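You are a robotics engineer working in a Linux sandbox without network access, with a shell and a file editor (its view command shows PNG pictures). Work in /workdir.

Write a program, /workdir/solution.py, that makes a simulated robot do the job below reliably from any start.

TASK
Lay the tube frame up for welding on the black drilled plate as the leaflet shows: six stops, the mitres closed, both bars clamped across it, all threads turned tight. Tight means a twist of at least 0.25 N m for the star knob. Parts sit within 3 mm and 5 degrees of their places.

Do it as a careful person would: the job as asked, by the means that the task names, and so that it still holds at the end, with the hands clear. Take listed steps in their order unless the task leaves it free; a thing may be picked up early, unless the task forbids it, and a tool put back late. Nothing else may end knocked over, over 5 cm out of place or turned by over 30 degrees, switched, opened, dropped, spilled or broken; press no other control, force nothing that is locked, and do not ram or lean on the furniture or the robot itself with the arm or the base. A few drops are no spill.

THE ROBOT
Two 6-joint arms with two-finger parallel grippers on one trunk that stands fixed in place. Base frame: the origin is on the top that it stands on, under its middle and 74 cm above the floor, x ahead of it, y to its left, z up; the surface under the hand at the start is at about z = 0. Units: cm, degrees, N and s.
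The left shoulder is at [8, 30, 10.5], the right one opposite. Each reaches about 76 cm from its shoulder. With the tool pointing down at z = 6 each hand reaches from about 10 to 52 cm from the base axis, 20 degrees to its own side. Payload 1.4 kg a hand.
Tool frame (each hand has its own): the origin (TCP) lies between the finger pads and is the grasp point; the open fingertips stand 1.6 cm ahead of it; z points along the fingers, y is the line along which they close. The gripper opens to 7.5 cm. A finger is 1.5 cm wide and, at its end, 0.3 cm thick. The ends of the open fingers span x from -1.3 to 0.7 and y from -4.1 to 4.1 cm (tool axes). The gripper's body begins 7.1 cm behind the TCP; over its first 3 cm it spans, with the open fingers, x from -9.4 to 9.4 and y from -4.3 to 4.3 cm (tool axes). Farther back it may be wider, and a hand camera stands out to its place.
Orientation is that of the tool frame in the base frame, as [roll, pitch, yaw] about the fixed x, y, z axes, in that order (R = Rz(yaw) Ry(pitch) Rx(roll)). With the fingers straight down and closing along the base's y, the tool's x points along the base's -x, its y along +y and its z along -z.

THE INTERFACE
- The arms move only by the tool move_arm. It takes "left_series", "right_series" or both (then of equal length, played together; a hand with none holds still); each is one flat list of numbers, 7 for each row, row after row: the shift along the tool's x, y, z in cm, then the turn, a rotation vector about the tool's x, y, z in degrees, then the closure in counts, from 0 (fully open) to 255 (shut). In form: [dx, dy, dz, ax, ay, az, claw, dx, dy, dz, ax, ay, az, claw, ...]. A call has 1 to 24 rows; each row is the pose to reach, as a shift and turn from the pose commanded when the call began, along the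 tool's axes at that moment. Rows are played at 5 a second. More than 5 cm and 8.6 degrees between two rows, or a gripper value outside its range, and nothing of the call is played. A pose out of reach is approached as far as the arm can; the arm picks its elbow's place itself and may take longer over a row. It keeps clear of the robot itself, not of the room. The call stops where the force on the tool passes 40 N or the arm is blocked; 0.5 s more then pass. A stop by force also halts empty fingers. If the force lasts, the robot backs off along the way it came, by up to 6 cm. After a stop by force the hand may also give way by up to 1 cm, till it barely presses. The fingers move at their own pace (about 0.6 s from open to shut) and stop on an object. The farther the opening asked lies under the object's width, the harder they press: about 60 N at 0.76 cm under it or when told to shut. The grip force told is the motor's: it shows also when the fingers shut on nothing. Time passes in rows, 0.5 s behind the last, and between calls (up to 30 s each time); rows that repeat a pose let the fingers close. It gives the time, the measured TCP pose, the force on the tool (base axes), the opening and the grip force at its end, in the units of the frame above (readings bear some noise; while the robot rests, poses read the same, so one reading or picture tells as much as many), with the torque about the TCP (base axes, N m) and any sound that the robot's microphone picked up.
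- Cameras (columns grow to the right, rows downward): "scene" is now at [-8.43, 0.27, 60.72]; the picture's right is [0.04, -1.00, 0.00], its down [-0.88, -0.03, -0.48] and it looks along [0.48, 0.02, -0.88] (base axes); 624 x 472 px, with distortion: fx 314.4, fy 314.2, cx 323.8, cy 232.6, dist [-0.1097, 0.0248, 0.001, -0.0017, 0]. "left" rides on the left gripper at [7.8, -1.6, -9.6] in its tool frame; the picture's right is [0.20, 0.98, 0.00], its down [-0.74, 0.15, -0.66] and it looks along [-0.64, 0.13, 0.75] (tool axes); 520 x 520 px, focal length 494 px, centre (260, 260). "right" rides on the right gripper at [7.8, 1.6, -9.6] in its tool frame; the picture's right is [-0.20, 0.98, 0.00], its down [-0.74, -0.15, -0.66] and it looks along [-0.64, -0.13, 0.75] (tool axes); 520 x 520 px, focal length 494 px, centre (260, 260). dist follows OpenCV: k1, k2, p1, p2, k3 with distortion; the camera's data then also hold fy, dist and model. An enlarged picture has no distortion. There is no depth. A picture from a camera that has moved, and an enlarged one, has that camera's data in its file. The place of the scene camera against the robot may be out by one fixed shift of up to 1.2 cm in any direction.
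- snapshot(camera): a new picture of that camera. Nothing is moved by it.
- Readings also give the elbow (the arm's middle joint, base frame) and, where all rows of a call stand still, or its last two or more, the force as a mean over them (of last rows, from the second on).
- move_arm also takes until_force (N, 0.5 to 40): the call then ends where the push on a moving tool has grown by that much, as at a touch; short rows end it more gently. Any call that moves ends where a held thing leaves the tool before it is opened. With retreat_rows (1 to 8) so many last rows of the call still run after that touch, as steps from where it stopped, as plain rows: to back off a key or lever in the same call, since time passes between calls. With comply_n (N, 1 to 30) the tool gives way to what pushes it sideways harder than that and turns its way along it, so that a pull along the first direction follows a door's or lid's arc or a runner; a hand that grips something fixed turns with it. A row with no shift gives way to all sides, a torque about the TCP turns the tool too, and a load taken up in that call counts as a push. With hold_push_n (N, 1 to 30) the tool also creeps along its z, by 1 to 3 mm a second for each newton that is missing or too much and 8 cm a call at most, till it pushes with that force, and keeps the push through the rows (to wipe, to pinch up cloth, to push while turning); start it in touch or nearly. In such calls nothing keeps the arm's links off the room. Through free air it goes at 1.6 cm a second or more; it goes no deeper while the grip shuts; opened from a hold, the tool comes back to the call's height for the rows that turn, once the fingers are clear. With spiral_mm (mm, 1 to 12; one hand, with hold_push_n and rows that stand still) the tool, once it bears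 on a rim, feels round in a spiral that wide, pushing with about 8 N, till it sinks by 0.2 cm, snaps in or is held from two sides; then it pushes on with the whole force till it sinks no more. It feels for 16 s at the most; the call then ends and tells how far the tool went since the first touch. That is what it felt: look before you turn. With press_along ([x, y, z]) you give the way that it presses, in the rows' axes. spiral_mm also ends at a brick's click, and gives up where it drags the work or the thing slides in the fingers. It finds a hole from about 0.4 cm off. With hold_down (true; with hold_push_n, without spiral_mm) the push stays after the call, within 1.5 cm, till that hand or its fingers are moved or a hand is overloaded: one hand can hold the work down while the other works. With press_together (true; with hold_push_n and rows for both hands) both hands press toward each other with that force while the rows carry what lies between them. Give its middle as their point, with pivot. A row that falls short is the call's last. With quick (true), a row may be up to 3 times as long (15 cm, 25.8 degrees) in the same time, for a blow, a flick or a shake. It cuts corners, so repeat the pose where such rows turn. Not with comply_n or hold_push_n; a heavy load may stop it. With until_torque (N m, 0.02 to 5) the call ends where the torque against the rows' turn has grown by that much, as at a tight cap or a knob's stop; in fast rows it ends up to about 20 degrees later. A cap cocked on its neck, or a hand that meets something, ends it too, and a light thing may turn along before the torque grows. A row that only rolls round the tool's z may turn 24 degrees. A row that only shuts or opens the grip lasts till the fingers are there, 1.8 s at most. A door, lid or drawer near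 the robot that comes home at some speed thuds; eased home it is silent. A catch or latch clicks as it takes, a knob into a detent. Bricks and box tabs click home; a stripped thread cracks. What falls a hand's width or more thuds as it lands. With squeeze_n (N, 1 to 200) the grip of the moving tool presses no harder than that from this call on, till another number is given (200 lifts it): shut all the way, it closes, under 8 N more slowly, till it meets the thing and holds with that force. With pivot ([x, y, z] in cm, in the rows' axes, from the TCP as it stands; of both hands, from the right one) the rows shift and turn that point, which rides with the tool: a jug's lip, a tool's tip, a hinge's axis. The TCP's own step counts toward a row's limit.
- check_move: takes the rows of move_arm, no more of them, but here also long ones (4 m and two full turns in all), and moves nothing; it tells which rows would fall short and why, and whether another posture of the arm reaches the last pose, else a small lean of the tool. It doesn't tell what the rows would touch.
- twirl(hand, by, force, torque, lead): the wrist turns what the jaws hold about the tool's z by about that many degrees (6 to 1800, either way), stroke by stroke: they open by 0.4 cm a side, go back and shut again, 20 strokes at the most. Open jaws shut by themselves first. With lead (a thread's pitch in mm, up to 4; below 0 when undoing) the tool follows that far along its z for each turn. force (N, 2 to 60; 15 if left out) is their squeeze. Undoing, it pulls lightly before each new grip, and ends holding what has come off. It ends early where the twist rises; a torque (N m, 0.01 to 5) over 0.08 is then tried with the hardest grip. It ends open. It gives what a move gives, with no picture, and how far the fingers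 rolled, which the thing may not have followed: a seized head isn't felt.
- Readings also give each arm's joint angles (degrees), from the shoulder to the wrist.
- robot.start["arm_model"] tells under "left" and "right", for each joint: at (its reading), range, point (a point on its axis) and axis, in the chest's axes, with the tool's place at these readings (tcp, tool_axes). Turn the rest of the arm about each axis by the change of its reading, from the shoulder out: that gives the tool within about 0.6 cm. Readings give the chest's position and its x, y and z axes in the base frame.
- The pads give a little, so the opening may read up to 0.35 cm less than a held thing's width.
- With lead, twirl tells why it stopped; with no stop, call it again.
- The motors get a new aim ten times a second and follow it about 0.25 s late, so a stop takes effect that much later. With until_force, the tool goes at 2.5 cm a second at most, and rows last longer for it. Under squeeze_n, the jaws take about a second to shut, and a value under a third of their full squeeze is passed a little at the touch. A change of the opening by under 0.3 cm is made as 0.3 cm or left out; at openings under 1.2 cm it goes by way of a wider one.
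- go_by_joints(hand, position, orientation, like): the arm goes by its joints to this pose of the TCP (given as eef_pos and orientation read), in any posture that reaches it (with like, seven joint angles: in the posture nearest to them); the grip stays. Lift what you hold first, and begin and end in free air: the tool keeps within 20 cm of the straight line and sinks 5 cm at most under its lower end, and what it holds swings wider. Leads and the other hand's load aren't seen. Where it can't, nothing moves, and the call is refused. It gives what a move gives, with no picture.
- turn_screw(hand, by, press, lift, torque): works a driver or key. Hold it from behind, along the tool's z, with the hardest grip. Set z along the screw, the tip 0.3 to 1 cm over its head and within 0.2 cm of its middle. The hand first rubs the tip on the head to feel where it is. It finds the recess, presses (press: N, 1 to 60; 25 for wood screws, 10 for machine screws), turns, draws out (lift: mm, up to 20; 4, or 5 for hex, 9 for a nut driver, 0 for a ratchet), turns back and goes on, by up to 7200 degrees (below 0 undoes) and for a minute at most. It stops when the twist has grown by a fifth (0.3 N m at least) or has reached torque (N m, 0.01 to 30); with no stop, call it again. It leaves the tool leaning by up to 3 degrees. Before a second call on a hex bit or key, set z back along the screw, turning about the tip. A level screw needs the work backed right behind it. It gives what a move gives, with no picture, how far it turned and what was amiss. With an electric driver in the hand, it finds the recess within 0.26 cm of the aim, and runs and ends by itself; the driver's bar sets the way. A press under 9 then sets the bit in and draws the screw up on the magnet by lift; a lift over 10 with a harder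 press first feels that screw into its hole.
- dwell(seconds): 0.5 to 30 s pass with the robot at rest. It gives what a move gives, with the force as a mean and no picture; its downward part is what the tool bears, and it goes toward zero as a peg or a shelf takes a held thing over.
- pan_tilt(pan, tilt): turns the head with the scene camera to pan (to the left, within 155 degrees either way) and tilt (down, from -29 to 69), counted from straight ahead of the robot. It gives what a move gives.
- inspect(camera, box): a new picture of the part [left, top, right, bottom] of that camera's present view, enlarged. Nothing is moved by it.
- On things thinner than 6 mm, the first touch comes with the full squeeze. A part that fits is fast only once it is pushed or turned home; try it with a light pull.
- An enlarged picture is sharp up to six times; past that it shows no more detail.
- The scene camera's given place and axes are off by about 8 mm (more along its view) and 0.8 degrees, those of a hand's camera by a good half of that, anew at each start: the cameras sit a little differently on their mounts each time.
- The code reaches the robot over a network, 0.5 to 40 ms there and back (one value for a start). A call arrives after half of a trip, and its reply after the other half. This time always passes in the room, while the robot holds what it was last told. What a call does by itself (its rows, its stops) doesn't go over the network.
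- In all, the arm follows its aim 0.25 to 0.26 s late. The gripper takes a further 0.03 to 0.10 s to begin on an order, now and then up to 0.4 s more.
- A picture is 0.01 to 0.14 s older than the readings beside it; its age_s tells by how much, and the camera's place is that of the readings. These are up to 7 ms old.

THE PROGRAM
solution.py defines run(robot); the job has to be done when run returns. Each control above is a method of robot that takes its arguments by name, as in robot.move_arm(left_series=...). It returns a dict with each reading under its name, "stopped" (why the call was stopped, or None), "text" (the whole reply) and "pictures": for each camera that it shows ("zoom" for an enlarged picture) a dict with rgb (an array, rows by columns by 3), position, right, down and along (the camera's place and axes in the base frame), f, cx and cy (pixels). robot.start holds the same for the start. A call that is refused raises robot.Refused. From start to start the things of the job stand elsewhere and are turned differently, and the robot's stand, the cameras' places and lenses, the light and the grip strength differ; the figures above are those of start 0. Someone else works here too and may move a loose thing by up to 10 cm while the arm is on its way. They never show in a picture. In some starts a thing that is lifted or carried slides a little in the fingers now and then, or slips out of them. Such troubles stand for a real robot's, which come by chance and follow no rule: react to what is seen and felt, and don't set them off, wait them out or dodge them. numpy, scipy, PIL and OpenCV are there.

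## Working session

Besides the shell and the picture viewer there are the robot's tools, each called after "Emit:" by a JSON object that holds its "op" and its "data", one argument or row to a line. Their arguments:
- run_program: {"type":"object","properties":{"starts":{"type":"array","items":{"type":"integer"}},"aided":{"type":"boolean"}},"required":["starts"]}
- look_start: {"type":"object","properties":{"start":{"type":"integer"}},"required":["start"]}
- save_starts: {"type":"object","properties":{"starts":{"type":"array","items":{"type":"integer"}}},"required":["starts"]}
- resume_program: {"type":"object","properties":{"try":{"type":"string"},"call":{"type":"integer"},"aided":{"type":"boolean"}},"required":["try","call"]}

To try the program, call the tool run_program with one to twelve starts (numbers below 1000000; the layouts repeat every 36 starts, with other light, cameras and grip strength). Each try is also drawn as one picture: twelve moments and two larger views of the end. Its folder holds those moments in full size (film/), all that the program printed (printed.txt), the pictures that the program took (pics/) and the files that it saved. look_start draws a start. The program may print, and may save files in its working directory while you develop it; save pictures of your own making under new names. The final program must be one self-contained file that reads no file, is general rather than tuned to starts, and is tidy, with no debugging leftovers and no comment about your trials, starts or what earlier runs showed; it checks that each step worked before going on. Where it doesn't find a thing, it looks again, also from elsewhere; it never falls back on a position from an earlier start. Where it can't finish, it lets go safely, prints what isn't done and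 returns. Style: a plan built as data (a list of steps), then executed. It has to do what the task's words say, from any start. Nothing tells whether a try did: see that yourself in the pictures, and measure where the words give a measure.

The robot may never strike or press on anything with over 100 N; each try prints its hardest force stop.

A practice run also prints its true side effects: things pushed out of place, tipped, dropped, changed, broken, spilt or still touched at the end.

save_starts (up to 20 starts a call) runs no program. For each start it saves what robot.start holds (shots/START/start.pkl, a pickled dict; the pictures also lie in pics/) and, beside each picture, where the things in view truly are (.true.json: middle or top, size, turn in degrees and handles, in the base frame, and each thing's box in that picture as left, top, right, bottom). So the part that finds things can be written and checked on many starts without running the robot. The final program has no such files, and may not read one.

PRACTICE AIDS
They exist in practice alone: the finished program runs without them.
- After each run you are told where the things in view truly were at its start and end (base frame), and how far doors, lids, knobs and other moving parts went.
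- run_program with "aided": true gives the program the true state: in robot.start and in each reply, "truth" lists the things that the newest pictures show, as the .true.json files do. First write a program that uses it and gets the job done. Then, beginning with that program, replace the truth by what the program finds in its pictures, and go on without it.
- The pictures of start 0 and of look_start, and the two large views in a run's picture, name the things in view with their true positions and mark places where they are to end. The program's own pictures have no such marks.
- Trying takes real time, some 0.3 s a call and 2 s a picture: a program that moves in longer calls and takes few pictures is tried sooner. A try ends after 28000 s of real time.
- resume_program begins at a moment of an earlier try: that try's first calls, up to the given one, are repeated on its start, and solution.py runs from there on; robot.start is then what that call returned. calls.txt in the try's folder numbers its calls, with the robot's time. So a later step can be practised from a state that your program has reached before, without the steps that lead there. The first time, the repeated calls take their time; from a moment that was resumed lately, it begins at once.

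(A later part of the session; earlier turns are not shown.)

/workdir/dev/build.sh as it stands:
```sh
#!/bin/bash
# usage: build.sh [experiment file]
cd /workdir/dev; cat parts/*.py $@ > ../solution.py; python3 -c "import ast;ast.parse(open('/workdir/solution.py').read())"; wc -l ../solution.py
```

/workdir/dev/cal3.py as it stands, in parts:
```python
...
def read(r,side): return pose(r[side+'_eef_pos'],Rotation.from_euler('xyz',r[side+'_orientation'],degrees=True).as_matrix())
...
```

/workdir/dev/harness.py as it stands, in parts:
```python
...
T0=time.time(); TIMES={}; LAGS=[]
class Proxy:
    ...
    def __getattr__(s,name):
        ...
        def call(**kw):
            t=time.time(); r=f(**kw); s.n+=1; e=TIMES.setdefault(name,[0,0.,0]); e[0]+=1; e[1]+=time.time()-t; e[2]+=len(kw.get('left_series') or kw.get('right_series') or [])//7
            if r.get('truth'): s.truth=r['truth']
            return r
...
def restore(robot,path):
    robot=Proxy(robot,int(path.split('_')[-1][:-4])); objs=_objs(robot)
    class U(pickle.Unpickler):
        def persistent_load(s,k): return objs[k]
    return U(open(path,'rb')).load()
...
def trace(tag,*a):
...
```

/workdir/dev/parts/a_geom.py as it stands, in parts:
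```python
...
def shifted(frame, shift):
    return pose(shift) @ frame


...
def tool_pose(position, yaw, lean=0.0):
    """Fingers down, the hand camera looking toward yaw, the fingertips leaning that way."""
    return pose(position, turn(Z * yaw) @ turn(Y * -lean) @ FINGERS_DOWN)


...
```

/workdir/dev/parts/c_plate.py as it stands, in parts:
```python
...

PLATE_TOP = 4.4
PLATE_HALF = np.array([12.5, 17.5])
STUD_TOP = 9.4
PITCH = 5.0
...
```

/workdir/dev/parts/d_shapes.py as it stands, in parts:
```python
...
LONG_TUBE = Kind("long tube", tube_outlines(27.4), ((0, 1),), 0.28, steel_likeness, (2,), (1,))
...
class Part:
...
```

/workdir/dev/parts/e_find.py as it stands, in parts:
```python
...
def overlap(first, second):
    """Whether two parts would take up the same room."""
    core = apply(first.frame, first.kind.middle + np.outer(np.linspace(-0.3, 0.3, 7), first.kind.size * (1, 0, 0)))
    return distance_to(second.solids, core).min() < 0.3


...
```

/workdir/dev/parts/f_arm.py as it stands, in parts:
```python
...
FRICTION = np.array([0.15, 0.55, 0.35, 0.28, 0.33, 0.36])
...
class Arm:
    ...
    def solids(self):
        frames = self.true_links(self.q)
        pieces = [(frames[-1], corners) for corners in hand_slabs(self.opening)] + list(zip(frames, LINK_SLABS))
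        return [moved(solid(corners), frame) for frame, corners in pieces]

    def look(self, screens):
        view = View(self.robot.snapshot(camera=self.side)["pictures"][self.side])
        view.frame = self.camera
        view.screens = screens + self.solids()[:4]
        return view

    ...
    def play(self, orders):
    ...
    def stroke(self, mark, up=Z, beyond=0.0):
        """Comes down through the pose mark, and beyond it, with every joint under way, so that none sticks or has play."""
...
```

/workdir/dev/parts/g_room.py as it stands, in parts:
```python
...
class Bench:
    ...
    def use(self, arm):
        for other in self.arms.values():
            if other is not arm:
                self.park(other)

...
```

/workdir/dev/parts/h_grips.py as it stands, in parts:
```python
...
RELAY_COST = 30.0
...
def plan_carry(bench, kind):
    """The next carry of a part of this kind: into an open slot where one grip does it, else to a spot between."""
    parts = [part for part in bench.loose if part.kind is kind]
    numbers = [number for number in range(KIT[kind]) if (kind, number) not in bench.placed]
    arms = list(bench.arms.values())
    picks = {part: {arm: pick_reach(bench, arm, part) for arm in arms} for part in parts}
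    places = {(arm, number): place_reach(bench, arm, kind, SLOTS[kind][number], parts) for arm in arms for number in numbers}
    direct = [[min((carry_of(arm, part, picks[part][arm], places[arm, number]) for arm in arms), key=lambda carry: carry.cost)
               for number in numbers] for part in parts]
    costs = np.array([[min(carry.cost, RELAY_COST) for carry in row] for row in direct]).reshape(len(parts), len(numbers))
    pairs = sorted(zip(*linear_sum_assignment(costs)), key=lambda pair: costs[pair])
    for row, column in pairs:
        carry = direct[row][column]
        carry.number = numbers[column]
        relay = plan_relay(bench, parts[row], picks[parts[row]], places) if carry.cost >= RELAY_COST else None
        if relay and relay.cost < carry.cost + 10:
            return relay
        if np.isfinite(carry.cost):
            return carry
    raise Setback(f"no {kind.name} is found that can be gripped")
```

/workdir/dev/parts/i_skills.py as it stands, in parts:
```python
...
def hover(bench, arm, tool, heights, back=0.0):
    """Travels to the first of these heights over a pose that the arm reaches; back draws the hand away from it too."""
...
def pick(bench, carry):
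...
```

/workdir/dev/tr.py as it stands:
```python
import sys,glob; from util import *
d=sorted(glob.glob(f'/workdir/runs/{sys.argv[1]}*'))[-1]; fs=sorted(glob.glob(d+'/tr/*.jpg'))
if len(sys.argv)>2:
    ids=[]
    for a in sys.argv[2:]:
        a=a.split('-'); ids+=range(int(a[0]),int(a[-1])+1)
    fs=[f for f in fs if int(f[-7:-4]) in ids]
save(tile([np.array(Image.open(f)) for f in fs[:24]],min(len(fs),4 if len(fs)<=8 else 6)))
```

Emit:
{"op": "resume_program", "data": {
  "try": "016_start0",
  "call": 208,
  "aided": true
}}

```text
start 0: the program crashed; ended at 593 s after 82 calls; force stops 0; side effects: fx tube0 is still touched; picture: runs/017_start0/film.png
truly, at the start (base frame, cm): stop pin middle [38.0, -14.8, 2.7], turned -18.0 degrees; stop pin middle [37.7, -27.5, 2.7], turned 29.0 degrees; stop pin middle [10.0, 5.7, 2.7], turned 88.0 degrees; stop pin middle [50.9, -36.3, 2.7], turned 85.0 degrees; stop pin middle [44.1, -15.7, 2.7], turned 89.0 degrees; stop pin middle [24.1, -26.5, 2.7], turned 148.0 degrees; long mitred tube middle [28.3, 29.7, 1.3], turned 6.0 degrees; long mitred tube middle [35.4, 36.6, 1.3], turned 4.0 degrees; short mitred tube middle [26.8, 42.9, 1.3], turned -4.0 degrees; short mitred tube middle [36.9, 48.9, 1.3], turned -175.0 degrees; orange clamp bar middle [8.0, -14.3, 0.7], turned -132.0 degrees; orange clamp bar middle [20.6, -36.7, 0.7], turned -94.0 degrees; star knob middle [56.4, -20.0, 1.5], turned 64.0 degrees; frame leaflet middle [55.9, 11.0, 13.3], turned -84.0 degrees
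truly, at the end (base frame, cm): stop pin middle [39.5, -4.0, 5.0], turned 162.0 degrees; stop pin middle [19.5, -4.0, 5.0], turned 104.0 degrees; stop pin middle [29.5, 21.0, 5.0], turned 28.0 degrees; stop pin middle [39.5, 16.0, 5.0], turned 175.0 degrees; stop pin middle [29.5, -9.0, 5.0], turned -136.0 degrees; stop pin middle [19.5, 16.0, 5.0], turned -93.0 degrees; long mitred tube middle [22.2, 6.2, 10.1], turned -90.0 degrees; long mitred tube middle [22.2, 5.7, 5.8], turned -90.0 degrees; short mitred tube middle [26.8, 42.9, 1.3], turned -4.0 degrees; short mitred tube middle [36.9, 48.9, 1.3], turned -175.0 degrees; orange clamp bar middle [8.0, -14.3, 0.7], turned -132.0 degrees; orange clamp bar middle [20.6, -36.7, 0.7], turned -94.0 degrees; star knob middle [23.5, -43.3, 1.5], turned 85.0 degrees; star knob middle [56.4, -20.0, 1.5], turned 64.0 degrees; frame leaflet middle [55.9, 11.0, 13.3], turned -84.0 degrees
Traceback (most recent call last):
  File "solution.py", line 1806, in run
    lay(b,kind); checkpoint(b,kind.name)
    ~~~^^^^^^^^
  File "solution.py", line 1743, in lay
    (put_by if on_table else SETTERS[kind])(bench, carry)
    ~~~~~~~~~~~~~~~~~~~~~~~~~~~~~~~~~~~~~~~^^^^^^^^^^^^^^
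  File "solution.py", line 1715, in lay_long_tube
    lower_in(bench, carry.arm, shifted(carry.slot, -0.12 * inward), 3.2, 0.4 * inward)
    ~~~~~~~~^^^^^^^^^^^^^^^^^^^^^^^^^^^^^^^^^^^^^^^^^^^^^^^^^^^^^^^^^^^^^^^^^^^^^^^^^^
  File "solution.py", line 1668, in lower_in
    raise Setback(f"the {arm.held.kind.name} does not go into its place")
<run_path>.Setback: the long tube does not go into its place
```

```bash
cd /workdir/dev; head -42 ../runs/017_start0/trace.txt | cut -c1-200; cat ../runs/017_start0/cks.txt; python3 tr.py 017 1-12
```

```text
carry long tube left 0 10.01 [ 5.89 30.59 -0.03] [-7.45  0.    4.4 ] [ 12.   3. 124.  35.  -1.  -7.] [-55.  -2. 117.  49. -10. -33.] 4.50
refind long t m0.71 s0.89 c0.89 v0.64 #1 [ 0.16  0.08 -0.14]
refind long t m0.64 s0.96 c1.00 v0.54 #2 [0.09 0.01 0.05]
miss [-0.16 -0.04 -0.04  0.25 -0.14  0.1 ]
grip 2.47 60.00
holes 7 [-0.01 -0.   -0.01  0.02  0.01  0.11]
load long t m0.53 s0.85 c0.97 v0.39 #3 [ 0.14 -0.06 -0.17 -1.07 -0.04  0.53]
holes 6 [ 0.    0.03 -0.03 -0.02  0.17  0.13]
load long t m0.78 s0.93 c0.95 v0.40 #4 [ 0.12  0.   -0.01  0.11 -0.89  0.55]
aim [-0.02  0.38 -0.17] [ 0.08 -0.42  0.13 -0.66 -0.53 -0.39]
enter [0.18 0.07 1.87] [-0.2, 0.3, -2.8]
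down [ 0.2  -0.21  0.03] [0.9, 1.1, 1.3]
measure long t m0.75 s0.92 c0.94 v0.35 #5 #6 #7 [-7.27 -0.27  4.34] -89.89 0.47
carry long tube left 0 9.85 [-1.22 23.69 -0.04] [-7.45  0.    4.4 ] [ -1.  -5. 131.  46.   3.   8.] [-58.   5. 109.  57.  -4. -31.] 4.50
refind long t m0.70 s0.87 c0.90 v0.66 #8 [ 0.2   0.02 -0.15]
refind long t m0.62 s1.00 c1.00 v0.40 #9 [-0.01  0.04 -0.03]
miss [ 0.21  0.2   0.1  -0.02  0.48 -0.  ]
grip 2.47 59.80
holes 8 [ 0.03 -0.04 -0.01 -0.01  0.02 -0.01]
load long t m0.52 s0.82 c0.94 v0.43 #10 [ 0.06 -0.09 -0.26 -0.93  0.13  0.28]
holes 7 [ 0.   -0.03 -0.02 -0.04  0.08 -0.01]
load long t m0.82 s0.96 c0.93 v0.44 #11 [ 0.2   0.04  0.04  0.02 -1.2   0.68]
aim [ 0.13  0.02 -0.  ] [-0.27 -0.09  0.25  0.16  0.61  0.35]
enter [ 0.45 -0.33  2.48] [1.3, -0.5, 4.9]
feel [ 0.22 -0.39  2.48] [-2.0, 1.1, -2.2]
down [ 0.22 -0.32  2.39] [0.2, -0.6, 16.4]
feel [ 0.11 -0.4   2.32] [-2.5, 2.5, 15.1]
feel [ 0.21 -0.4   2.29] [-2.1, 2.4, 14.1]
holes 6 [-0.01 -0.02  0.    0.04  0.02 -0.05]
load long t m0.81 s0.95 c0.91 v0.44 #12 [-0.04  0.03  0.06  0.06  2.64 -0.32]
aim [ 0.01 -0.12 -0.34] [ 0.07 -0.02 -0.62  0.78 -0.   -0.05]
enter [ 0.36 -0.07  2.42] [0.6, -1.2, 3.1]
down [ 0.22 -0.08  2.3 ] [0.7, 0.2, 14.9]
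feel [ 0.16 -0.13  2.25] [-1.7, 3.3, 14.0]
feel [ 0.17 -0.19  2.23] [-2.9, 5.9, 13.0]
holes 7 [ 0.   -0.    0.01 -0.03 -0.09 -0.  ]
load long t m0.74 s0.87 c0.93 v0.43 #13 [ 0.04 -0.04 -0.14  0.04  0.95  0.53]
aim [-0.07  0.07  0.26] [-0.05 -0.02  0.22 -0.31  0.12  0.11]
enter [ 0.62 -0.52  2.56] [1.3, -1.3, 2.8]
feel [ 0.37 -0.53  2.58] [-0.4, 0.6, -3.6]
down [ 0.34 -0.47  2.42] [1.2, 0.8, 16.2]
feel [ 0.25 -0.55  2.36] [-1.4, 3.6, 14.0]cat: ../runs/017_start0/cks.txt: No such file or directory
```

View /tmp/m.png

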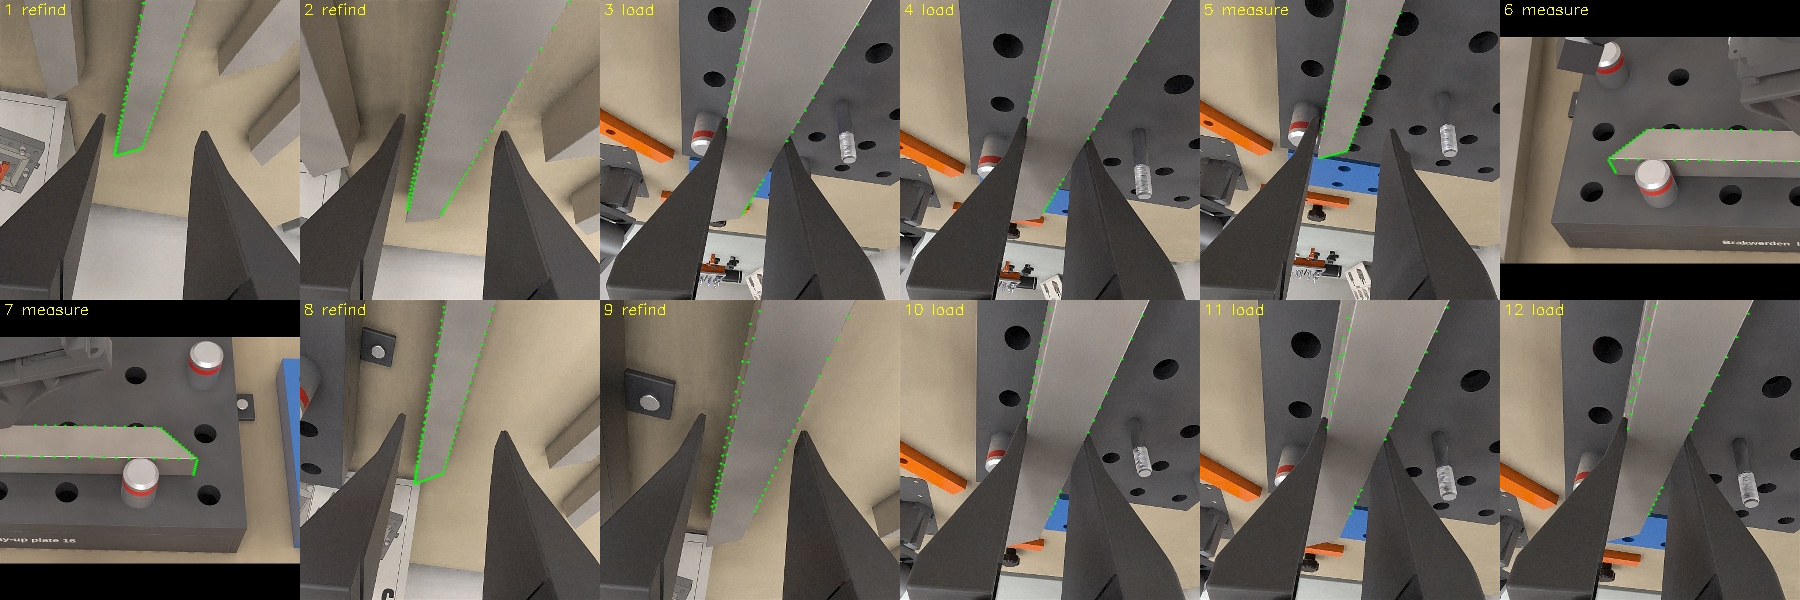

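```bash
cd /workdir/dev; python3 - <<'E'
p='/workdir/dev/parts/c_plate.py'; s=open(p).read()
s=s.replace("PLATE_TOP = 4.4","PLATE_TOP = 4.5").replace("STUD_TOP = 9.4","STUD_TOP = 9.5")
open(p,'w').write(s)
p='/workdir/dev/parts/f_arm.py'; s=open(p).read()
s=s.replace("screens + self.solids()[:4]","screens + self.solids()[:2]")
open(p,'w').write(s)
p='/workdir/dev/parts/h_grips.py'; s=open(p).read()
s=s.replace("""    costs = np.array([[min(carry.cost, RELAY_COST)""","""    for carry in (carry for row in direct for carry in row):
        if any(overlap(other, Part(kind, carry.slot)) for other in parts if other is not carry.part):
            carry.cost = np.inf
    costs = np.array([[min(carry.cost, RELAY_COST)""")
open(p,'w').write(s)
p='/workdir/dev/harness.py'; s=open(p).read()
s+='''
def guarded(f,*a):
    try: return f(*a)
    finally: pickle.dump(LAGS,open('lags.pkl','wb')); print(f'{time.time()-T0:.0f}s cpu {time.process_time():.0f}',[(k[:4],v[0],round(v[1]),v[2]) for k,v in TIMES.items()])
'''
open(p,'w').write(s)
E
cat > exp10.py <<'E'
def main(robot):
    b=restore(robot,'/workdir/runs/016_start0/ck_208.pkl')
    c=plan_carry(b,LONG_TUBE); a=c.arm; g=np.random.default_rng(0)
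    poses=[shifted(c.release,7*Z),tool_pose((6,3,13),-60,15),tool_pose((-10,-8,13),-60,10),tool_pose((-14,12,13),-30,0)]
    for loaded in (0,1):
        if loaded: pick(b,c)
        a.slack=np.array([-FRICTION,FRICTION])
        for T in poses:
            hover(b,a,T,(2,1.3))
            for k in range(4):
                keep=a.slack.copy(); a.stroke(shifted(T,g.uniform(-.3,.3,3))); a.slack=keep; q=a.q
                if k==3: a.play([LAGS[-1]['orders'][-1]]*5); print(loaded,a.behind,a.way,a.q-q)
                else: print(loaded,a.behind)
def run(robot): guarded(main,robot)
E
./build.sh harness.py exp10.py
```

```text
1823 ../solution.py
```

Emit:
{"op": "resume_program", "data": {
  "try": "016_start0",
  "call": 208
}}

```text
start 0: the program crashed; ended at 498 s after 11 calls; force stops 0; side effects: none; picture: runs/018_start0/film.png
truly, at the start (base frame, cm): stop pin middle [38.0, -14.8, 2.7], turned -18.0 degrees; stop pin middle [37.7, -27.5, 2.7], turned 29.0 degrees; stop pin middle [10.0, 5.7, 2.7], turned 88.0 degrees; stop pin middle [50.9, -36.3, 2.7], turned 85.0 degrees; stop pin middle [44.1, -15.7, 2.7], turned 89.0 degrees; stop pin middle [24.1, -26.5, 2.7], turned 148.0 degrees; long mitred tube middle [28.3, 29.7, 1.3], turned 6.0 degrees; long mitred tube middle [35.4, 36.6, 1.3], turned 4.0 degrees; short mitred tube middle [26.8, 42.9, 1.3], turned -4.0 degrees; short mitred tube middle [36.9, 48.9, 1.3], turned -175.0 degrees; orange clamp bar middle [8.0, -14.3, 0.7], turned -132.0 degrees; orange clamp bar middle [20.6, -36.7, 0.7], turned -94.0 degrees; star knob middle [56.4, -20.0, 1.5], turned 64.0 degrees; frame leaflet middle [55.9, 11.0, 13.3], turned -84.0 degrees
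truly, at the end (base frame, cm): stop pin middle [39.5, -4.0, 5.0], turned 162.0 degrees; stop pin middle [19.5, -4.0, 5.0], turned 104.0 degrees; stop pin middle [29.5, 21.0, 5.0], turned 28.0 degrees; stop pin middle [39.5, 16.0, 5.0], turned 175.0 degrees; stop pin middle [29.5, -9.0, 5.0], turned -136.0 degrees; stop pin middle [19.5, 16.0, 5.0], turned -93.0 degrees; long mitred tube middle [28.3, 29.7, 1.3], turned 6.0 degrees; long mitred tube middle [35.4, 36.6, 1.3], turned 4.0 degrees; short mitred tube middle [26.8, 42.9, 1.3], turned -4.0 degrees; short mitred tube middle [36.9, 48.9, 1.3], turned -175.0 degrees; orange clamp bar middle [8.0, -14.3, 0.7], turned -132.0 degrees; orange clamp bar middle [20.6, -36.7, 0.7], turned -94.0 degrees; star knob middle [23.5, -43.3, 1.5], turned 85.0 degrees; frame leaflet middle [55.9, 11.0, 13.3], turned -84.0 degrees
0 [-5.43 10.03 13.71 -4.48  2.48  4.88]
0 [-4.91  9.14 14.04 -4.66  2.14  4.83]
0 [-5.43  8.81 14.37 -4.96  2.69  5.07]
0 [-5.14  8.73 15.06 -5.54  2.97  5.32] [ 1. -1.  1. -1.  1.  1.] [ 0.04  0.04 -0.01  0.02 -0.02 -0.01]
84s cpu 27 [('move', 11, 56, 134)]
Traceback (most recent call last):
  File "solution.py", line 1823, in run
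    def run(robot): guarded(main,robot)
                    ~~~~~~~^^^^^^^^^^^^
  File "solution.py", line 1808, in guarded
    try: return f(*a)
                ~^^^^
  File "solution.py", line 1818, in main
    hover(b,a,T,(2,1.3))
    ~~~~~^^^^^^^^^^^^^^^
  File "solution.py", line 1525, in hover
    bench.travel(arm, postures[able.argmax()])
    ~~~~~~~~~~~~^^^^^^^^^^^^^^^^^^^^^^^^^^^^^^
  File "solution.py", line 1241, in travel
    for posture in arm.find_way(goal, solids, 2.0 if len(arm.sightings) > 3 else 4.5):
                   ~~~~~~~~~~~~^^^^^^^^^^^^^^^^^^^^^^^^^^^^^^^^^^^^^^^^^^^^^^^^^^^^^^
  File "solution.py", line 1142, in find_way
    raise Setback(f"no free way for the {self.side} arm")
<run_path>.Setback: no free way for the left arm
```

```bash
cd /workdir; grep -rhi -e "short" -e "reach" runs/00*/printed.txt | grep -v "mitred" | cut -c1-260 | sort | uniq | head -5; cd dev; python3 - <<'E'
p='/workdir/dev/exp10.py'; s=open(p).read()
s=s.replace("    poses=[","    b.use(a)\n    poses=[")
open(p,'w').write(s)
p='/workdir/dev/harness.py'; s=open(p).read()
s=s.replace("            if r.get('truth')","""            if name not in ('snapshot','inspect'):
                odd=[l for l in r.get('text','').split('\\n') if not l.startswith(('t:','left_','right_','chest','head','left joints','right joints','truth'))]
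                if odd: trace('TEXT',name,str(odd)[:400])
            if r.get('truth')""")
open(p,'w').write(s)
E
./build.sh harness.py exp10.py
```

```text
check real 0.15 [] ['stopped', 'text', 'right hand would fall short', 'truth']
check real 0.17 [] ['stopped', 'text', 'right hand would fall short', 'truth']
check real 0.19 [] ['stopped', 'text', 'right hand would fall short', 'truth']
move real 0.95 [] ['stopped', 'text', 't', 'left_eef_pos', 'left_orientation', 'left_force', 'left_moment', 'left_opening', 'left_grasp_force', 'left_joint angles', 'left_elbow', 'right_eef_pos', 'right_orientation', 'right_force', 'right_moment', 'right_openi
right hand out of reach, approached as far as the arm can: row 2 (row 2: joint 4 at its end (1 is at the shoulder); short by 1.5 cm and 0.0 degrees)
1827 ../solution.py
```

Emit:
{"op": "resume_program", "data": {
  "try": "016_start0",
  "call": 208
}}

```text
start 0: the program ran to its end; ended at 585 s after 69 calls; force stops 0; side effects: fx tube1 is still touched; picture: runs/019_start0/film.png
truly, at the start (base frame, cm): stop pin middle [38.0, -14.8, 2.7], turned -18.0 degrees; stop pin middle [37.7, -27.5, 2.7], turned 29.0 degrees; stop pin middle [10.0, 5.7, 2.7], turned 88.0 degrees; stop pin middle [50.9, -36.3, 2.7], turned 85.0 degrees; stop pin middle [44.1, -15.7, 2.7], turned 89.0 degrees; stop pin middle [24.1, -26.5, 2.7], turned 148.0 degrees; long mitred tube middle [28.3, 29.7, 1.3], turned 6.0 degrees; long mitred tube middle [35.4, 36.6, 1.3], turned 4.0 degrees; short mitred tube middle [26.8, 42.9, 1.3], turned -4.0 degrees; short mitred tube middle [36.9, 48.9, 1.3], turned -175.0 degrees; orange clamp bar middle [8.0, -14.3, 0.7], turned -132.0 degrees; orange clamp bar middle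 [20.6, -36.7, 0.7], turned -94.0 degrees; star knob middle [56.4, -20.0, 1.5], turned 64.0 degrees; frame leaflet middle [55.9, 11.0, 13.3], turned -84.0 degrees
truly, at the end (base frame, cm): stop pin middle [39.5, -4.0, 5.0], turned 162.0 degrees; stop pin middle [19.5, -4.0, 5.0], turned 104.0 degrees; stop pin middle [39.5, 16.0, 5.0], turned 175.0 degrees; stop pin middle [29.5, -9.0, 5.0], turned -136.0 degrees; stop pin middle [19.5, 16.0, 5.0], turned -93.0 degrees; long mitred tube middle [28.3, 29.7, 1.3], turned 6.0 degrees; long mitred tube middle [15.3, 18.5, 12.1], turned -30.0 degrees; short mitred tube middle [26.8, 42.9, 1.3], turned -4.0 degrees; short mitred tube middle [36.9, 48.9, 1.3], turned -175.0 degrees; orange clamp bar middle [8.0, -14.3, 0.7], turned -132.0 degrees; orange clamp bar middle [20.6, -36.7, 0.7], turned -94.0 degrees; star knob middle [23.5, -43.3, 1.5], turned 85.0 degrees; star knob middle [56.4, -20.0, 1.5], turned 64.0 degrees; frame leaflet middle [55.9, 11.0, 13.3], turned -84.0 degrees
0 [-0.02  0.06  0.04 -0.06  0.1   0.  ]
0 [ 0.07  0.1   0.16 -0.05  0.03 -0.3 ]
0 [ 0.03 -0.17  0.39 -0.27  0.12 -0.11]
0 [ 0.03  0.34 -0.15  0.05  0.1   0.11] [ 1. -1.  1. -1.  1.  1.] [-0.01  0.01  0.01  0.01 -0.02  0.06]
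0 [ 0.11 -0.27  0.61 -0.61  0.05  0.  ]
0 [-0.03 -0.01 -0.2   0.17  0.08  0.13]
0 [ 0.15 -0.4   0.48 -0.33 -0.15 -0.07]
0 [-0.    0.07 -0.16  0.05 -0.18 -0.1 ] [ 1. -1.  1. -1.  1.  1.] [-0.02 -0.    0.   -0.    0.    0.07]
0 [ 0.1  -0.44  0.74 -0.38  0.08 -0.  ]
0 [ 0.07 -0.27  0.22 -0.12  0.11 -0.01]
0 [ 0.07  0.06 -0.02 -0.01 -0.04 -0.12]
0 [-0.15 -0.31  0.4  -0.38  0.23 -0.01] [ 1. -1.  1. -1.  1.  1.] [ 0.03 -0.    0.07 -0.04  0.01  0.02]
0 [-0.13  0.07  0.19 -0.16  0.33  0.24]
0 [ 0.21 -0.32  0.33 -0.23  0.07 -0.2 ]
0 [ 0.12 -0.17  0.1  -0.15  0.15 -0.2 ]
0 [ 0.15 -0.41  0.19 -0.06  0.06 -0.24] [ 1.  1.  1. -1.  1.  1.] [-0.01 -0.    0.    0.01 -0.01  0.  ]
1 [ 0.17 -0.33 -0.06 -0.48 -0.18 -0.25]
1 [ 0.03 -0.33  0.08 -0.7  -0.02 -0.16]
1 [ 0.01 -0.27 -0.07 -0.62  0.1   0.06]
1 [-0.07 -0.24  0.09 -0.73 -0.04 -0.05] [ 1. -1.  1. -1.  1.  1.] [ 0.01  0.05 -0.02  0.01  0.01 -0.01]
1 [ 0.05 -0.56 -0.01 -0.33 -0.04 -0.04]
1 [ 0.27 -0.36 -0.25 -0.29 -0.34 -0.14]
1 [-0.06 -0.58  0.08 -0.55  0.18  0.05]
1 [ 0.09 -0.71  0.61 -0.89 -0.03 -0.04] [ 1. -1.  1. -1.  1.  1.] [ 0.   -0.03  0.06 -0.02  0.   -0.  ]
1 [-0.07 -0.51 -0.23  0.39 -0.11 -0.06]
1 [-0.05 -0.49 -0.02  0.1   0.11 -0.04]
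1 [-0.03 -0.52 -0.29  0.33  0.14 -0.  ]
1 [ 0.15 -0.49 -0.03  0.12 -0.02 -0.11] [ 1. -1.  1. -1.  1.  1.] [ 0.08  0.01  0.01 -0.   -0.01  0.01]
1 [ 0.23 -0.09  0.06  0.75 -0.14 -0.36]
1 [ 0.19 -0.84  0.3   0.64 -0.24 -0.37]
1 [-0.1  -0.51  0.06  0.83 -0.14 -0.08]
1 [ 0.4   0.03  0.1   0.72 -0.48 -0.67] [ 1. -1.  1. -1.  1.  1.] [ 0.01 -0.    0.    0.01  0.01 -0.  ]
201s cpu 5 [('move', 66, 191, 490), ('snap', 3, 5, 0)]
```

```bash
cd /workdir/dev; ls -la . parts; wc -l parts/*.py; cat build.sh; cat parts/a_geom.py
```

```text
.:
total 124
drwxr-xr-x 3 agent agent 4096 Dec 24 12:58 .
drwxr-xr-x 7 agent agent 4096 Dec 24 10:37 ..
-rwxr-xr-x 1 agent agent  194 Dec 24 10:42 build.sh
-rw-r--r-- 1 agent agent  981 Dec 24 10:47 cal1.py
-rw-r--r-- 1 agent agent 2045 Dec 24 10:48 cal2.py
-rw-r--r-- 1 agent agent 2045 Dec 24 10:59 cal3.py
-rw-r--r-- 1 agent agent 1914 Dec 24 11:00 cal4.py
-rw-r--r-- 1 agent agent 1765 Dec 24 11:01 cal5.py
-rw-r--r-- 1 agent agent  877 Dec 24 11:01 cal6.py
-rw-r--r-- 1 agent agent 2416 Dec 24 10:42 exp1.py
-rw-r--r-- 1 agent agent  742 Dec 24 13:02 exp10.py
-rw-r--r-- 1 agent agent 3665 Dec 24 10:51 exp2.py
-rw-r--r-- 1 agent agent 1490 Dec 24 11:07 exp3.py
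-rw-r--r-- 1 agent agent  994 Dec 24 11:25 exp4.py
-rw-r--r-- 1 agent agent 1433 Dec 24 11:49 exp5.py
-rw-r--r-- 1 agent agent 1056 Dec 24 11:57 exp6.py
-rw-r--r-- 1 agent agent 1165 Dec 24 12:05 exp7.py
-rw-r--r-- 1 agent agent 1195 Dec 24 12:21 exp8.py
-rw-r--r-- 1 agent agent  172 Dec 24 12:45 exp9.py
-rw-r--r-- 1 agent agent  822 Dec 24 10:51 exph.py
-rw-r--r-- 1 agent agent 3268 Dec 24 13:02 harness.py
-rw-r--r-- 1 agent agent  899 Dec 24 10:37 kin0.py
-rw-r--r-- 1 agent agent  132 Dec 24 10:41 lib.py
-rw-r--r-- 1 agent agent 1205 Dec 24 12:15 mock.py
-rw-r--r-- 1 agent agent  564 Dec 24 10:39 mont.py
drwxr-xr-x 2 agent agent 4096 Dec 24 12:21 parts
-rw-r--r-- 1 agent agent  632 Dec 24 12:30 plan2.py
-rw-r--r-- 1 agent agent 2578 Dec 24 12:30 plantest.py
-rw-r--r-- 1 agent agent  403 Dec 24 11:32 survlib.py
-rw-r--r-- 1 agent agent  385 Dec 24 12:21 tr.py
-rw-r--r-- 1 agent agent 2789 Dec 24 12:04 util.py

parts:
total 104
drwxr-xr-x 2 agent agent  4096 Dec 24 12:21 .
drwxr-xr-x 3 agent agent  4096 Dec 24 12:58 ..
-rw-r--r-- 1 agent agent 10049 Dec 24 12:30 a_geom.py
-rw-r--r-- 1 agent agent  6319 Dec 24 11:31 b_view.py
-rw-r--r-- 1 agent agent  6602 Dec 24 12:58 c_plate.py
-rw-r--r-- 1 agent agent 10446 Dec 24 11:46 d_shapes.py
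-rw-r--r-- 1 agent agent  7602 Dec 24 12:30 e_find.py
-rw-r--r-- 1 agent agent 13500 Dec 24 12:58 f_arm.py
-rw-r--r-- 1 agent agent  6972 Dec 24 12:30 g_room.py
-rw-r--r-- 1 agent agent 10779 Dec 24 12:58 h_grips.py
-rw-r--r-- 1 agent agent 10800 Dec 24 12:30 i_skills.py
  273 parts/a_geom.py
  129 parts/b_view.py
  131 parts/c_plate.py
  212 parts/d_shapes.py
  140 parts/e_find.py
  262 parts/f_arm.py
  144 parts/g_room.py
  214 parts/h_grips.py
  252 parts/i_skills.py
 1757 total
#!/bin/bash
# usage: build.sh [experiment file]
cd /workdir/dev; cat parts/*.py $@ > ../solution.py; python3 -c "import ast;ast.parse(open('/workdir/solution.py').read())"; wc -l ../solution.py
import math
from dataclasses import dataclass
from functools import lru_cache

import cv2
import numpy as np
from scipy.optimize import linear_sum_assignment
from scipy.sparse.csgraph import dijkstra
from scipy.spatial import ConvexHull
from scipy.spatial.transform import Rotation

# ---------------------------------------------------------------- geometry

X, Y, Z = np.eye(3)


def norm(vector):
    return float(np.linalg.norm(vector))


def unit(vector):
    return vector / (np.linalg.norm(vector, axis=-1, keepdims=True) + 1e-12)


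def wrap(angle, period=360.0):
    return (angle + period / 2) % period - period / 2


def heading(vector):
    return np.degrees(np.arctan2(vector[..., 1], vector[..., 0]))


def angle_between(first, second):
    return np.degrees(np.arccos(np.clip((unit(first) * unit(second)).sum(-1), -1, 1)))


def turn(vector):
    """Rotation matrix of a rotation vector in degrees."""
    return cv2.Rodrigues(np.radians(np.asarray(vector, float)))[0]


def turn_vector(matrix):
    vectors = Rotation.from_matrix(matrix[..., :3, :3].reshape(-1, 3, 3)).as_rotvec()
    return np.degrees(vectors).reshape(matrix.shape[:-2] + (3,))


def turn_onto(first, second):
    """Shortest rotation that takes one direction onto another."""
    axis = np.cross(first, second)
    return turn(unit(axis if norm(axis) > 1e-9 else np.cross(first, (0.6, 0.8, 0))) * angle_between(first, second))


def pose(position=(0, 0, 0), rotation=None):
    result = np.eye(4)
    result[:3, 3] = position
    if rotation is not None:
        result[:3, :3] = rotation
    return result


def hinge(axis, angles, position=(0, 0, 0)):
    """Poses that are turned about x, y or z (axis 0, 1 or 2) by each of the angles."""
    angles = np.radians(angles)
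    result = np.tile(pose(position), angles.shape + (1, 1))
    a, b = (axis + 1) % 3, (axis + 2) % 3
    result[..., a, a] = result[..., b, b] = np.cos(angles)
    result[..., b, a] = np.sin(angles)
    result[..., a, b] = -np.sin(angles)
    return result


def flat_pose(x, y, z, yaw):
    return hinge(2, yaw, (x, y, z))


def inverse(frame):
    return np.linalg.inv(frame)


def apply(frame, points):
    return np.asarray(points, float) @ frame[:3, :3].T + frame[:3, 3]


def nudge(step):
    """Small motion from three shifts (cm) and three turns (degrees)."""
    return pose(step[:3], turn(step[3:6]))


def nudge_about(pivot, step):
    return pivot @ nudge(step) @ inverse(pivot)


def step_of(motion):
    return np.concatenate([motion[..., :3, 3], turn_vector(motion)], -1)


def shifted(frame, shift):
    return pose(shift) @ frame


def between(first, second, share):
    return first @ nudge(step_of(inverse(first) @ second) * share)


def gap(first, second):
    """Distance (cm) and angle (degrees) between two poses."""
    step = step_of(inverse(first) @ second)
    return norm(step[:3]), norm(step[3:])


def ring(radius, z, count):
    angles = np.arange(count) * 2 * np.pi / count
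    return np.stack([radius * np.cos(angles), radius * np.sin(angles), np.full(count, float(z))], 1)


def solve(residual, start, spread, scale, rounds=6):
    """Robust Gauss-Newton fit of parameters that are believed within spread of zero; also gives their certainty."""
    value, spread = np.array(start, float), np.asarray(spread, float)
    for _ in range(rounds):
        error = residual(value)
        slope = np.stack([(residual(value + 1e-3 * axis) - error) / 1e-3 for axis in np.eye(len(value))], 1)
        weight = 1 / (scale ** 2 + error ** 2) / (1 + (error / (3 * scale)) ** 2)
        certainty = slope.T @ (slope * weight[:, None]) + np.diag(spread ** -2.0)
        step = np.linalg.solve(certainty, slope.T @ (weight * error) + value / spread ** 2)
        value -= step
        if np.abs(step).max() < 1e-3:
            break
    return value, certainty


# ---------------------------------------------------------------- solids
# A solid is convex and is kept as its outward planes; a slab is given by its eight corners.


def slab(xs, ys, zs, top_xs=None, top_ys=None):
    """Corners of a box, whose face at the second z may have other spans."""
    spans = ((xs, ys), (top_xs or xs, top_ys or ys))
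    return np.array([[[(x, y, z) for x in span[0]] for y in span[1]] for z, span in zip(zs, spans)], float)


def skin_of(corners, spacing):
    """Points all over a slab's faces."""
    counts = [math.ceil(np.linalg.norm(np.diff(corners, axis=k), axis=3).max() / spacing) + 1 for k in range(3)]
    shares = [np.stack([1 - share, share], 1) for share in (np.linspace(0, 1, count) for count in counts)]
    outer = np.ones(counts, bool)
    outer[1:-1, 1:-1, 1:-1] = False
    return np.einsum("ia,jb,kc,abcd->ijkd", *shares, corners)[outer]


def solid(corners):
    return np.unique(ConvexHull(np.reshape(corners, (-1, 3))).equations.round(5), axis=0)


def post(radius, low, high):
    return solid([ring(radius * 1.035, z, 12) for z in (low, high)])


def moved(planes, frame):
    return planes @ inverse(frame)


def distance_to(solids, points):
    """Distance of each point from the nearest solid, negative inside; a little short near corners."""
    flat = np.reshape(points, (-1, 3)).T.astype(np.float32)
    nearest = np.full(flat.shape[1], 99.0, np.float32)
    for planes in solids:
        planes = planes.astype(np.float32)
        nearest = np.minimum(nearest, (planes[:, :3] @ flat + planes[:, 3:]).max(0))
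    return nearest.reshape(np.shape(points)[:-1])


def screened(solids, points, eye, margin):
    """Which points lie behind a solid, grown by margin, as seen from the eye."""
    hidden = np.zeros(len(points), bool)
    for planes in solids:
        start = points @ planes[:, :3].T + planes[:, 3] - margin
        rate = planes[:, :3] @ eye + planes[:, 3] - margin - start
        cross = -start / np.where(np.abs(rate) < 1e-9, 1e-9, rate)
        hidden |= np.where(rate <= -1e-9, cross, 0).max(1).clip(0) < np.where(rate > -1e-9, cross, 1).min(1).clip(None, 1)
    return hidden


# ---------------------------------------------------------------- kinematics
# Joints: pan, shoulder, elbow, wrist, swing, roll, counted alike on both arms.

SIDES = {"left": 1, "right": -1}
ARM_FOOT = np.array([6.0, 30.0, 0.0])
SHOULDER = np.array([2.0, 0.0, 10.5])
UPPER_ARM = np.array([0.0, 0.0, 26.4])
FOREARM = np.array([24.5, 0.0, 6.0])
WRIST = np.array([0.0, 0.0, -7.4])
HAND = np.array([-4.4, 0.0, -16.63])
FINGERS_DOWN = np.diag([-1.0, 1.0, -1.0])
JOINT_AXES = (2, 1, 1, 1, 0, 2)
JOINT_ZERO = (0, 0, 90, 90, 0, 0)
JOINT_LOW = np.array([-148.0, -88.0, 20.0, -88.0, -88.0, -118.0])
JOINT_HIGH = np.array([148.0, 118.0, 175.0, 88.0, 88.0, 118.0])
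LINK_MASSES = [(1, 1.47, (0, 0, 13)), (2, 0.98, (12, 0, 5)), (3, 0.47, (0, 0, -5)), (4, 0.4, (0, 0, 0)),
               (5, 0.8, (0.5, 0, -5))]
LINK_SLABS = [slab((-4, 5), (-4, 4), (0, 13.5)),
              slab((-3.5, 3.5), (-3.5, 3.5), (-3, 29.5), None, (-5, 5)),
              slab((-3.5, 27), (-3.7, 3.7), (2, 9.5)),
              slab((-3.5, 9.5), (-3.5, 3.5), (-11, 3.5), (-3.5, 4))]
FINGER_TIP = 1.6
FULL_OPENING = 7.5


def arm_foot(side):
    return ARM_FOOT * (1, SIDES[side], 1)


def links(side, q):
    """Frames of the six joints and of the tool."""
    frames = [np.eye(4)]
    for k, offset in enumerate((arm_foot(side), SHOULDER, UPPER_ARM, FOREARM, WRIST, 0 * Z)):
        frames.append(frames[-1] @ hinge(JOINT_AXES[k], np.asarray(q)[..., k] - JOINT_ZERO[k], offset))
    return frames[1:] + [frames[-1] @ pose(HAND, FINGERS_DOWN)]


def forward(side, q):
    return links(side, q)[-1]


def joints_for(side, tool):
    """Joint angles for tool poses, elbow up; not a number where the arm is too short."""
    hand = tool @ inverse(pose(HAND, FINGERS_DOWN))
    centre = hand[..., :3, 3] - arm_foot(side)
    pan = heading(centre)
    local = hinge(2, -pan) @ hand
    pitch = np.arctan2(local[..., 0, 2], local[..., 2, 2])
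    swing = -np.arcsin(np.clip(local[..., 1, 2], -1, 1))
    roll = np.arctan2(local[..., 1, 0], local[..., 1, 1])
    out = np.hypot(centre[..., 0], centre[..., 1]) - WRIST[2] * np.sin(pitch) - SHOULDER[0]
    up = centre[..., 2] - WRIST[2] * np.cos(pitch) - SHOULDER[2]
    upper, fore = norm(UPPER_ARM), norm(FOREARM)
    cosine = (out * out + up * up - upper * upper - fore * fore) / (2 * upper * fore)
    bend = np.arccos(np.where(np.abs(cosine) > 1, np.nan, cosine))
    shoulder = np.arctan2(out, up) - np.arctan2(fore * np.sin(bend), upper + fore * cosine)
    elbow = bend + math.atan2(FOREARM[2], FOREARM[0])
    return np.degrees(np.stack([np.radians(pan), shoulder, elbow, pitch + np.pi - shoulder - elbow, swing, roll], -1))


def joint_room(q):
    """Degrees left to the nearest joint limit."""
    return np.nan_to_num(np.minimum(q - JOINT_LOW, JOINT_HIGH - q).min(-1), nan=-90.0)


def joint_loads(side, q, payload):
    """Torques (N m) that the weight of arm and payload puts on the joints."""
    frames = links(side, q)
    torques = np.zeros(np.shape(q))
    for link, mass, centre in LINK_MASSES + [(6, payload, (0, 0, 0))]:
        point = frames[link][..., :3, :3] @ centre + frames[link][..., :3, 3]
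        for k in range(min(link + 1, 6)):
            lever = np.cross(point - frames[k][..., :3, 3], -Z * 0.0981) * mass
            torques[..., k] += (lever * frames[k][..., :3, JOINT_AXES[k]]).sum(-1)
    return torques


def tool_pose(position, yaw, lean=0.0):
    """Fingers down, the hand camera looking toward yaw, the fingertips leaning that way."""
    return pose(position, turn(Z * yaw) @ turn(Y * -lean) @ FINGERS_DOWN)


def hand_slabs(opening):
    """The two fingers, the rails, the motor and the camera, in the tool frame."""
    inner = opening / 2
    rails = max(4.3, inner + 2.4)
    return [slab((-0.5, 0.7), (s * inner, s * (inner + 0.35)), (FINGER_TIP, -4.3),
                 (-9.4, 0.7), (s * inner, s * (inner + 2.0))) for s in (-1, 1)] + [
        slab((-9.4, 0.7), (-rails, rails), (-8.5, -4.3)),
        slab((-7.4, -1.4), (-3, 3), (-20, -8.5)),
        slab((-1.4, 9.6), (-3, 3), (-12.6, -9.2))]
```

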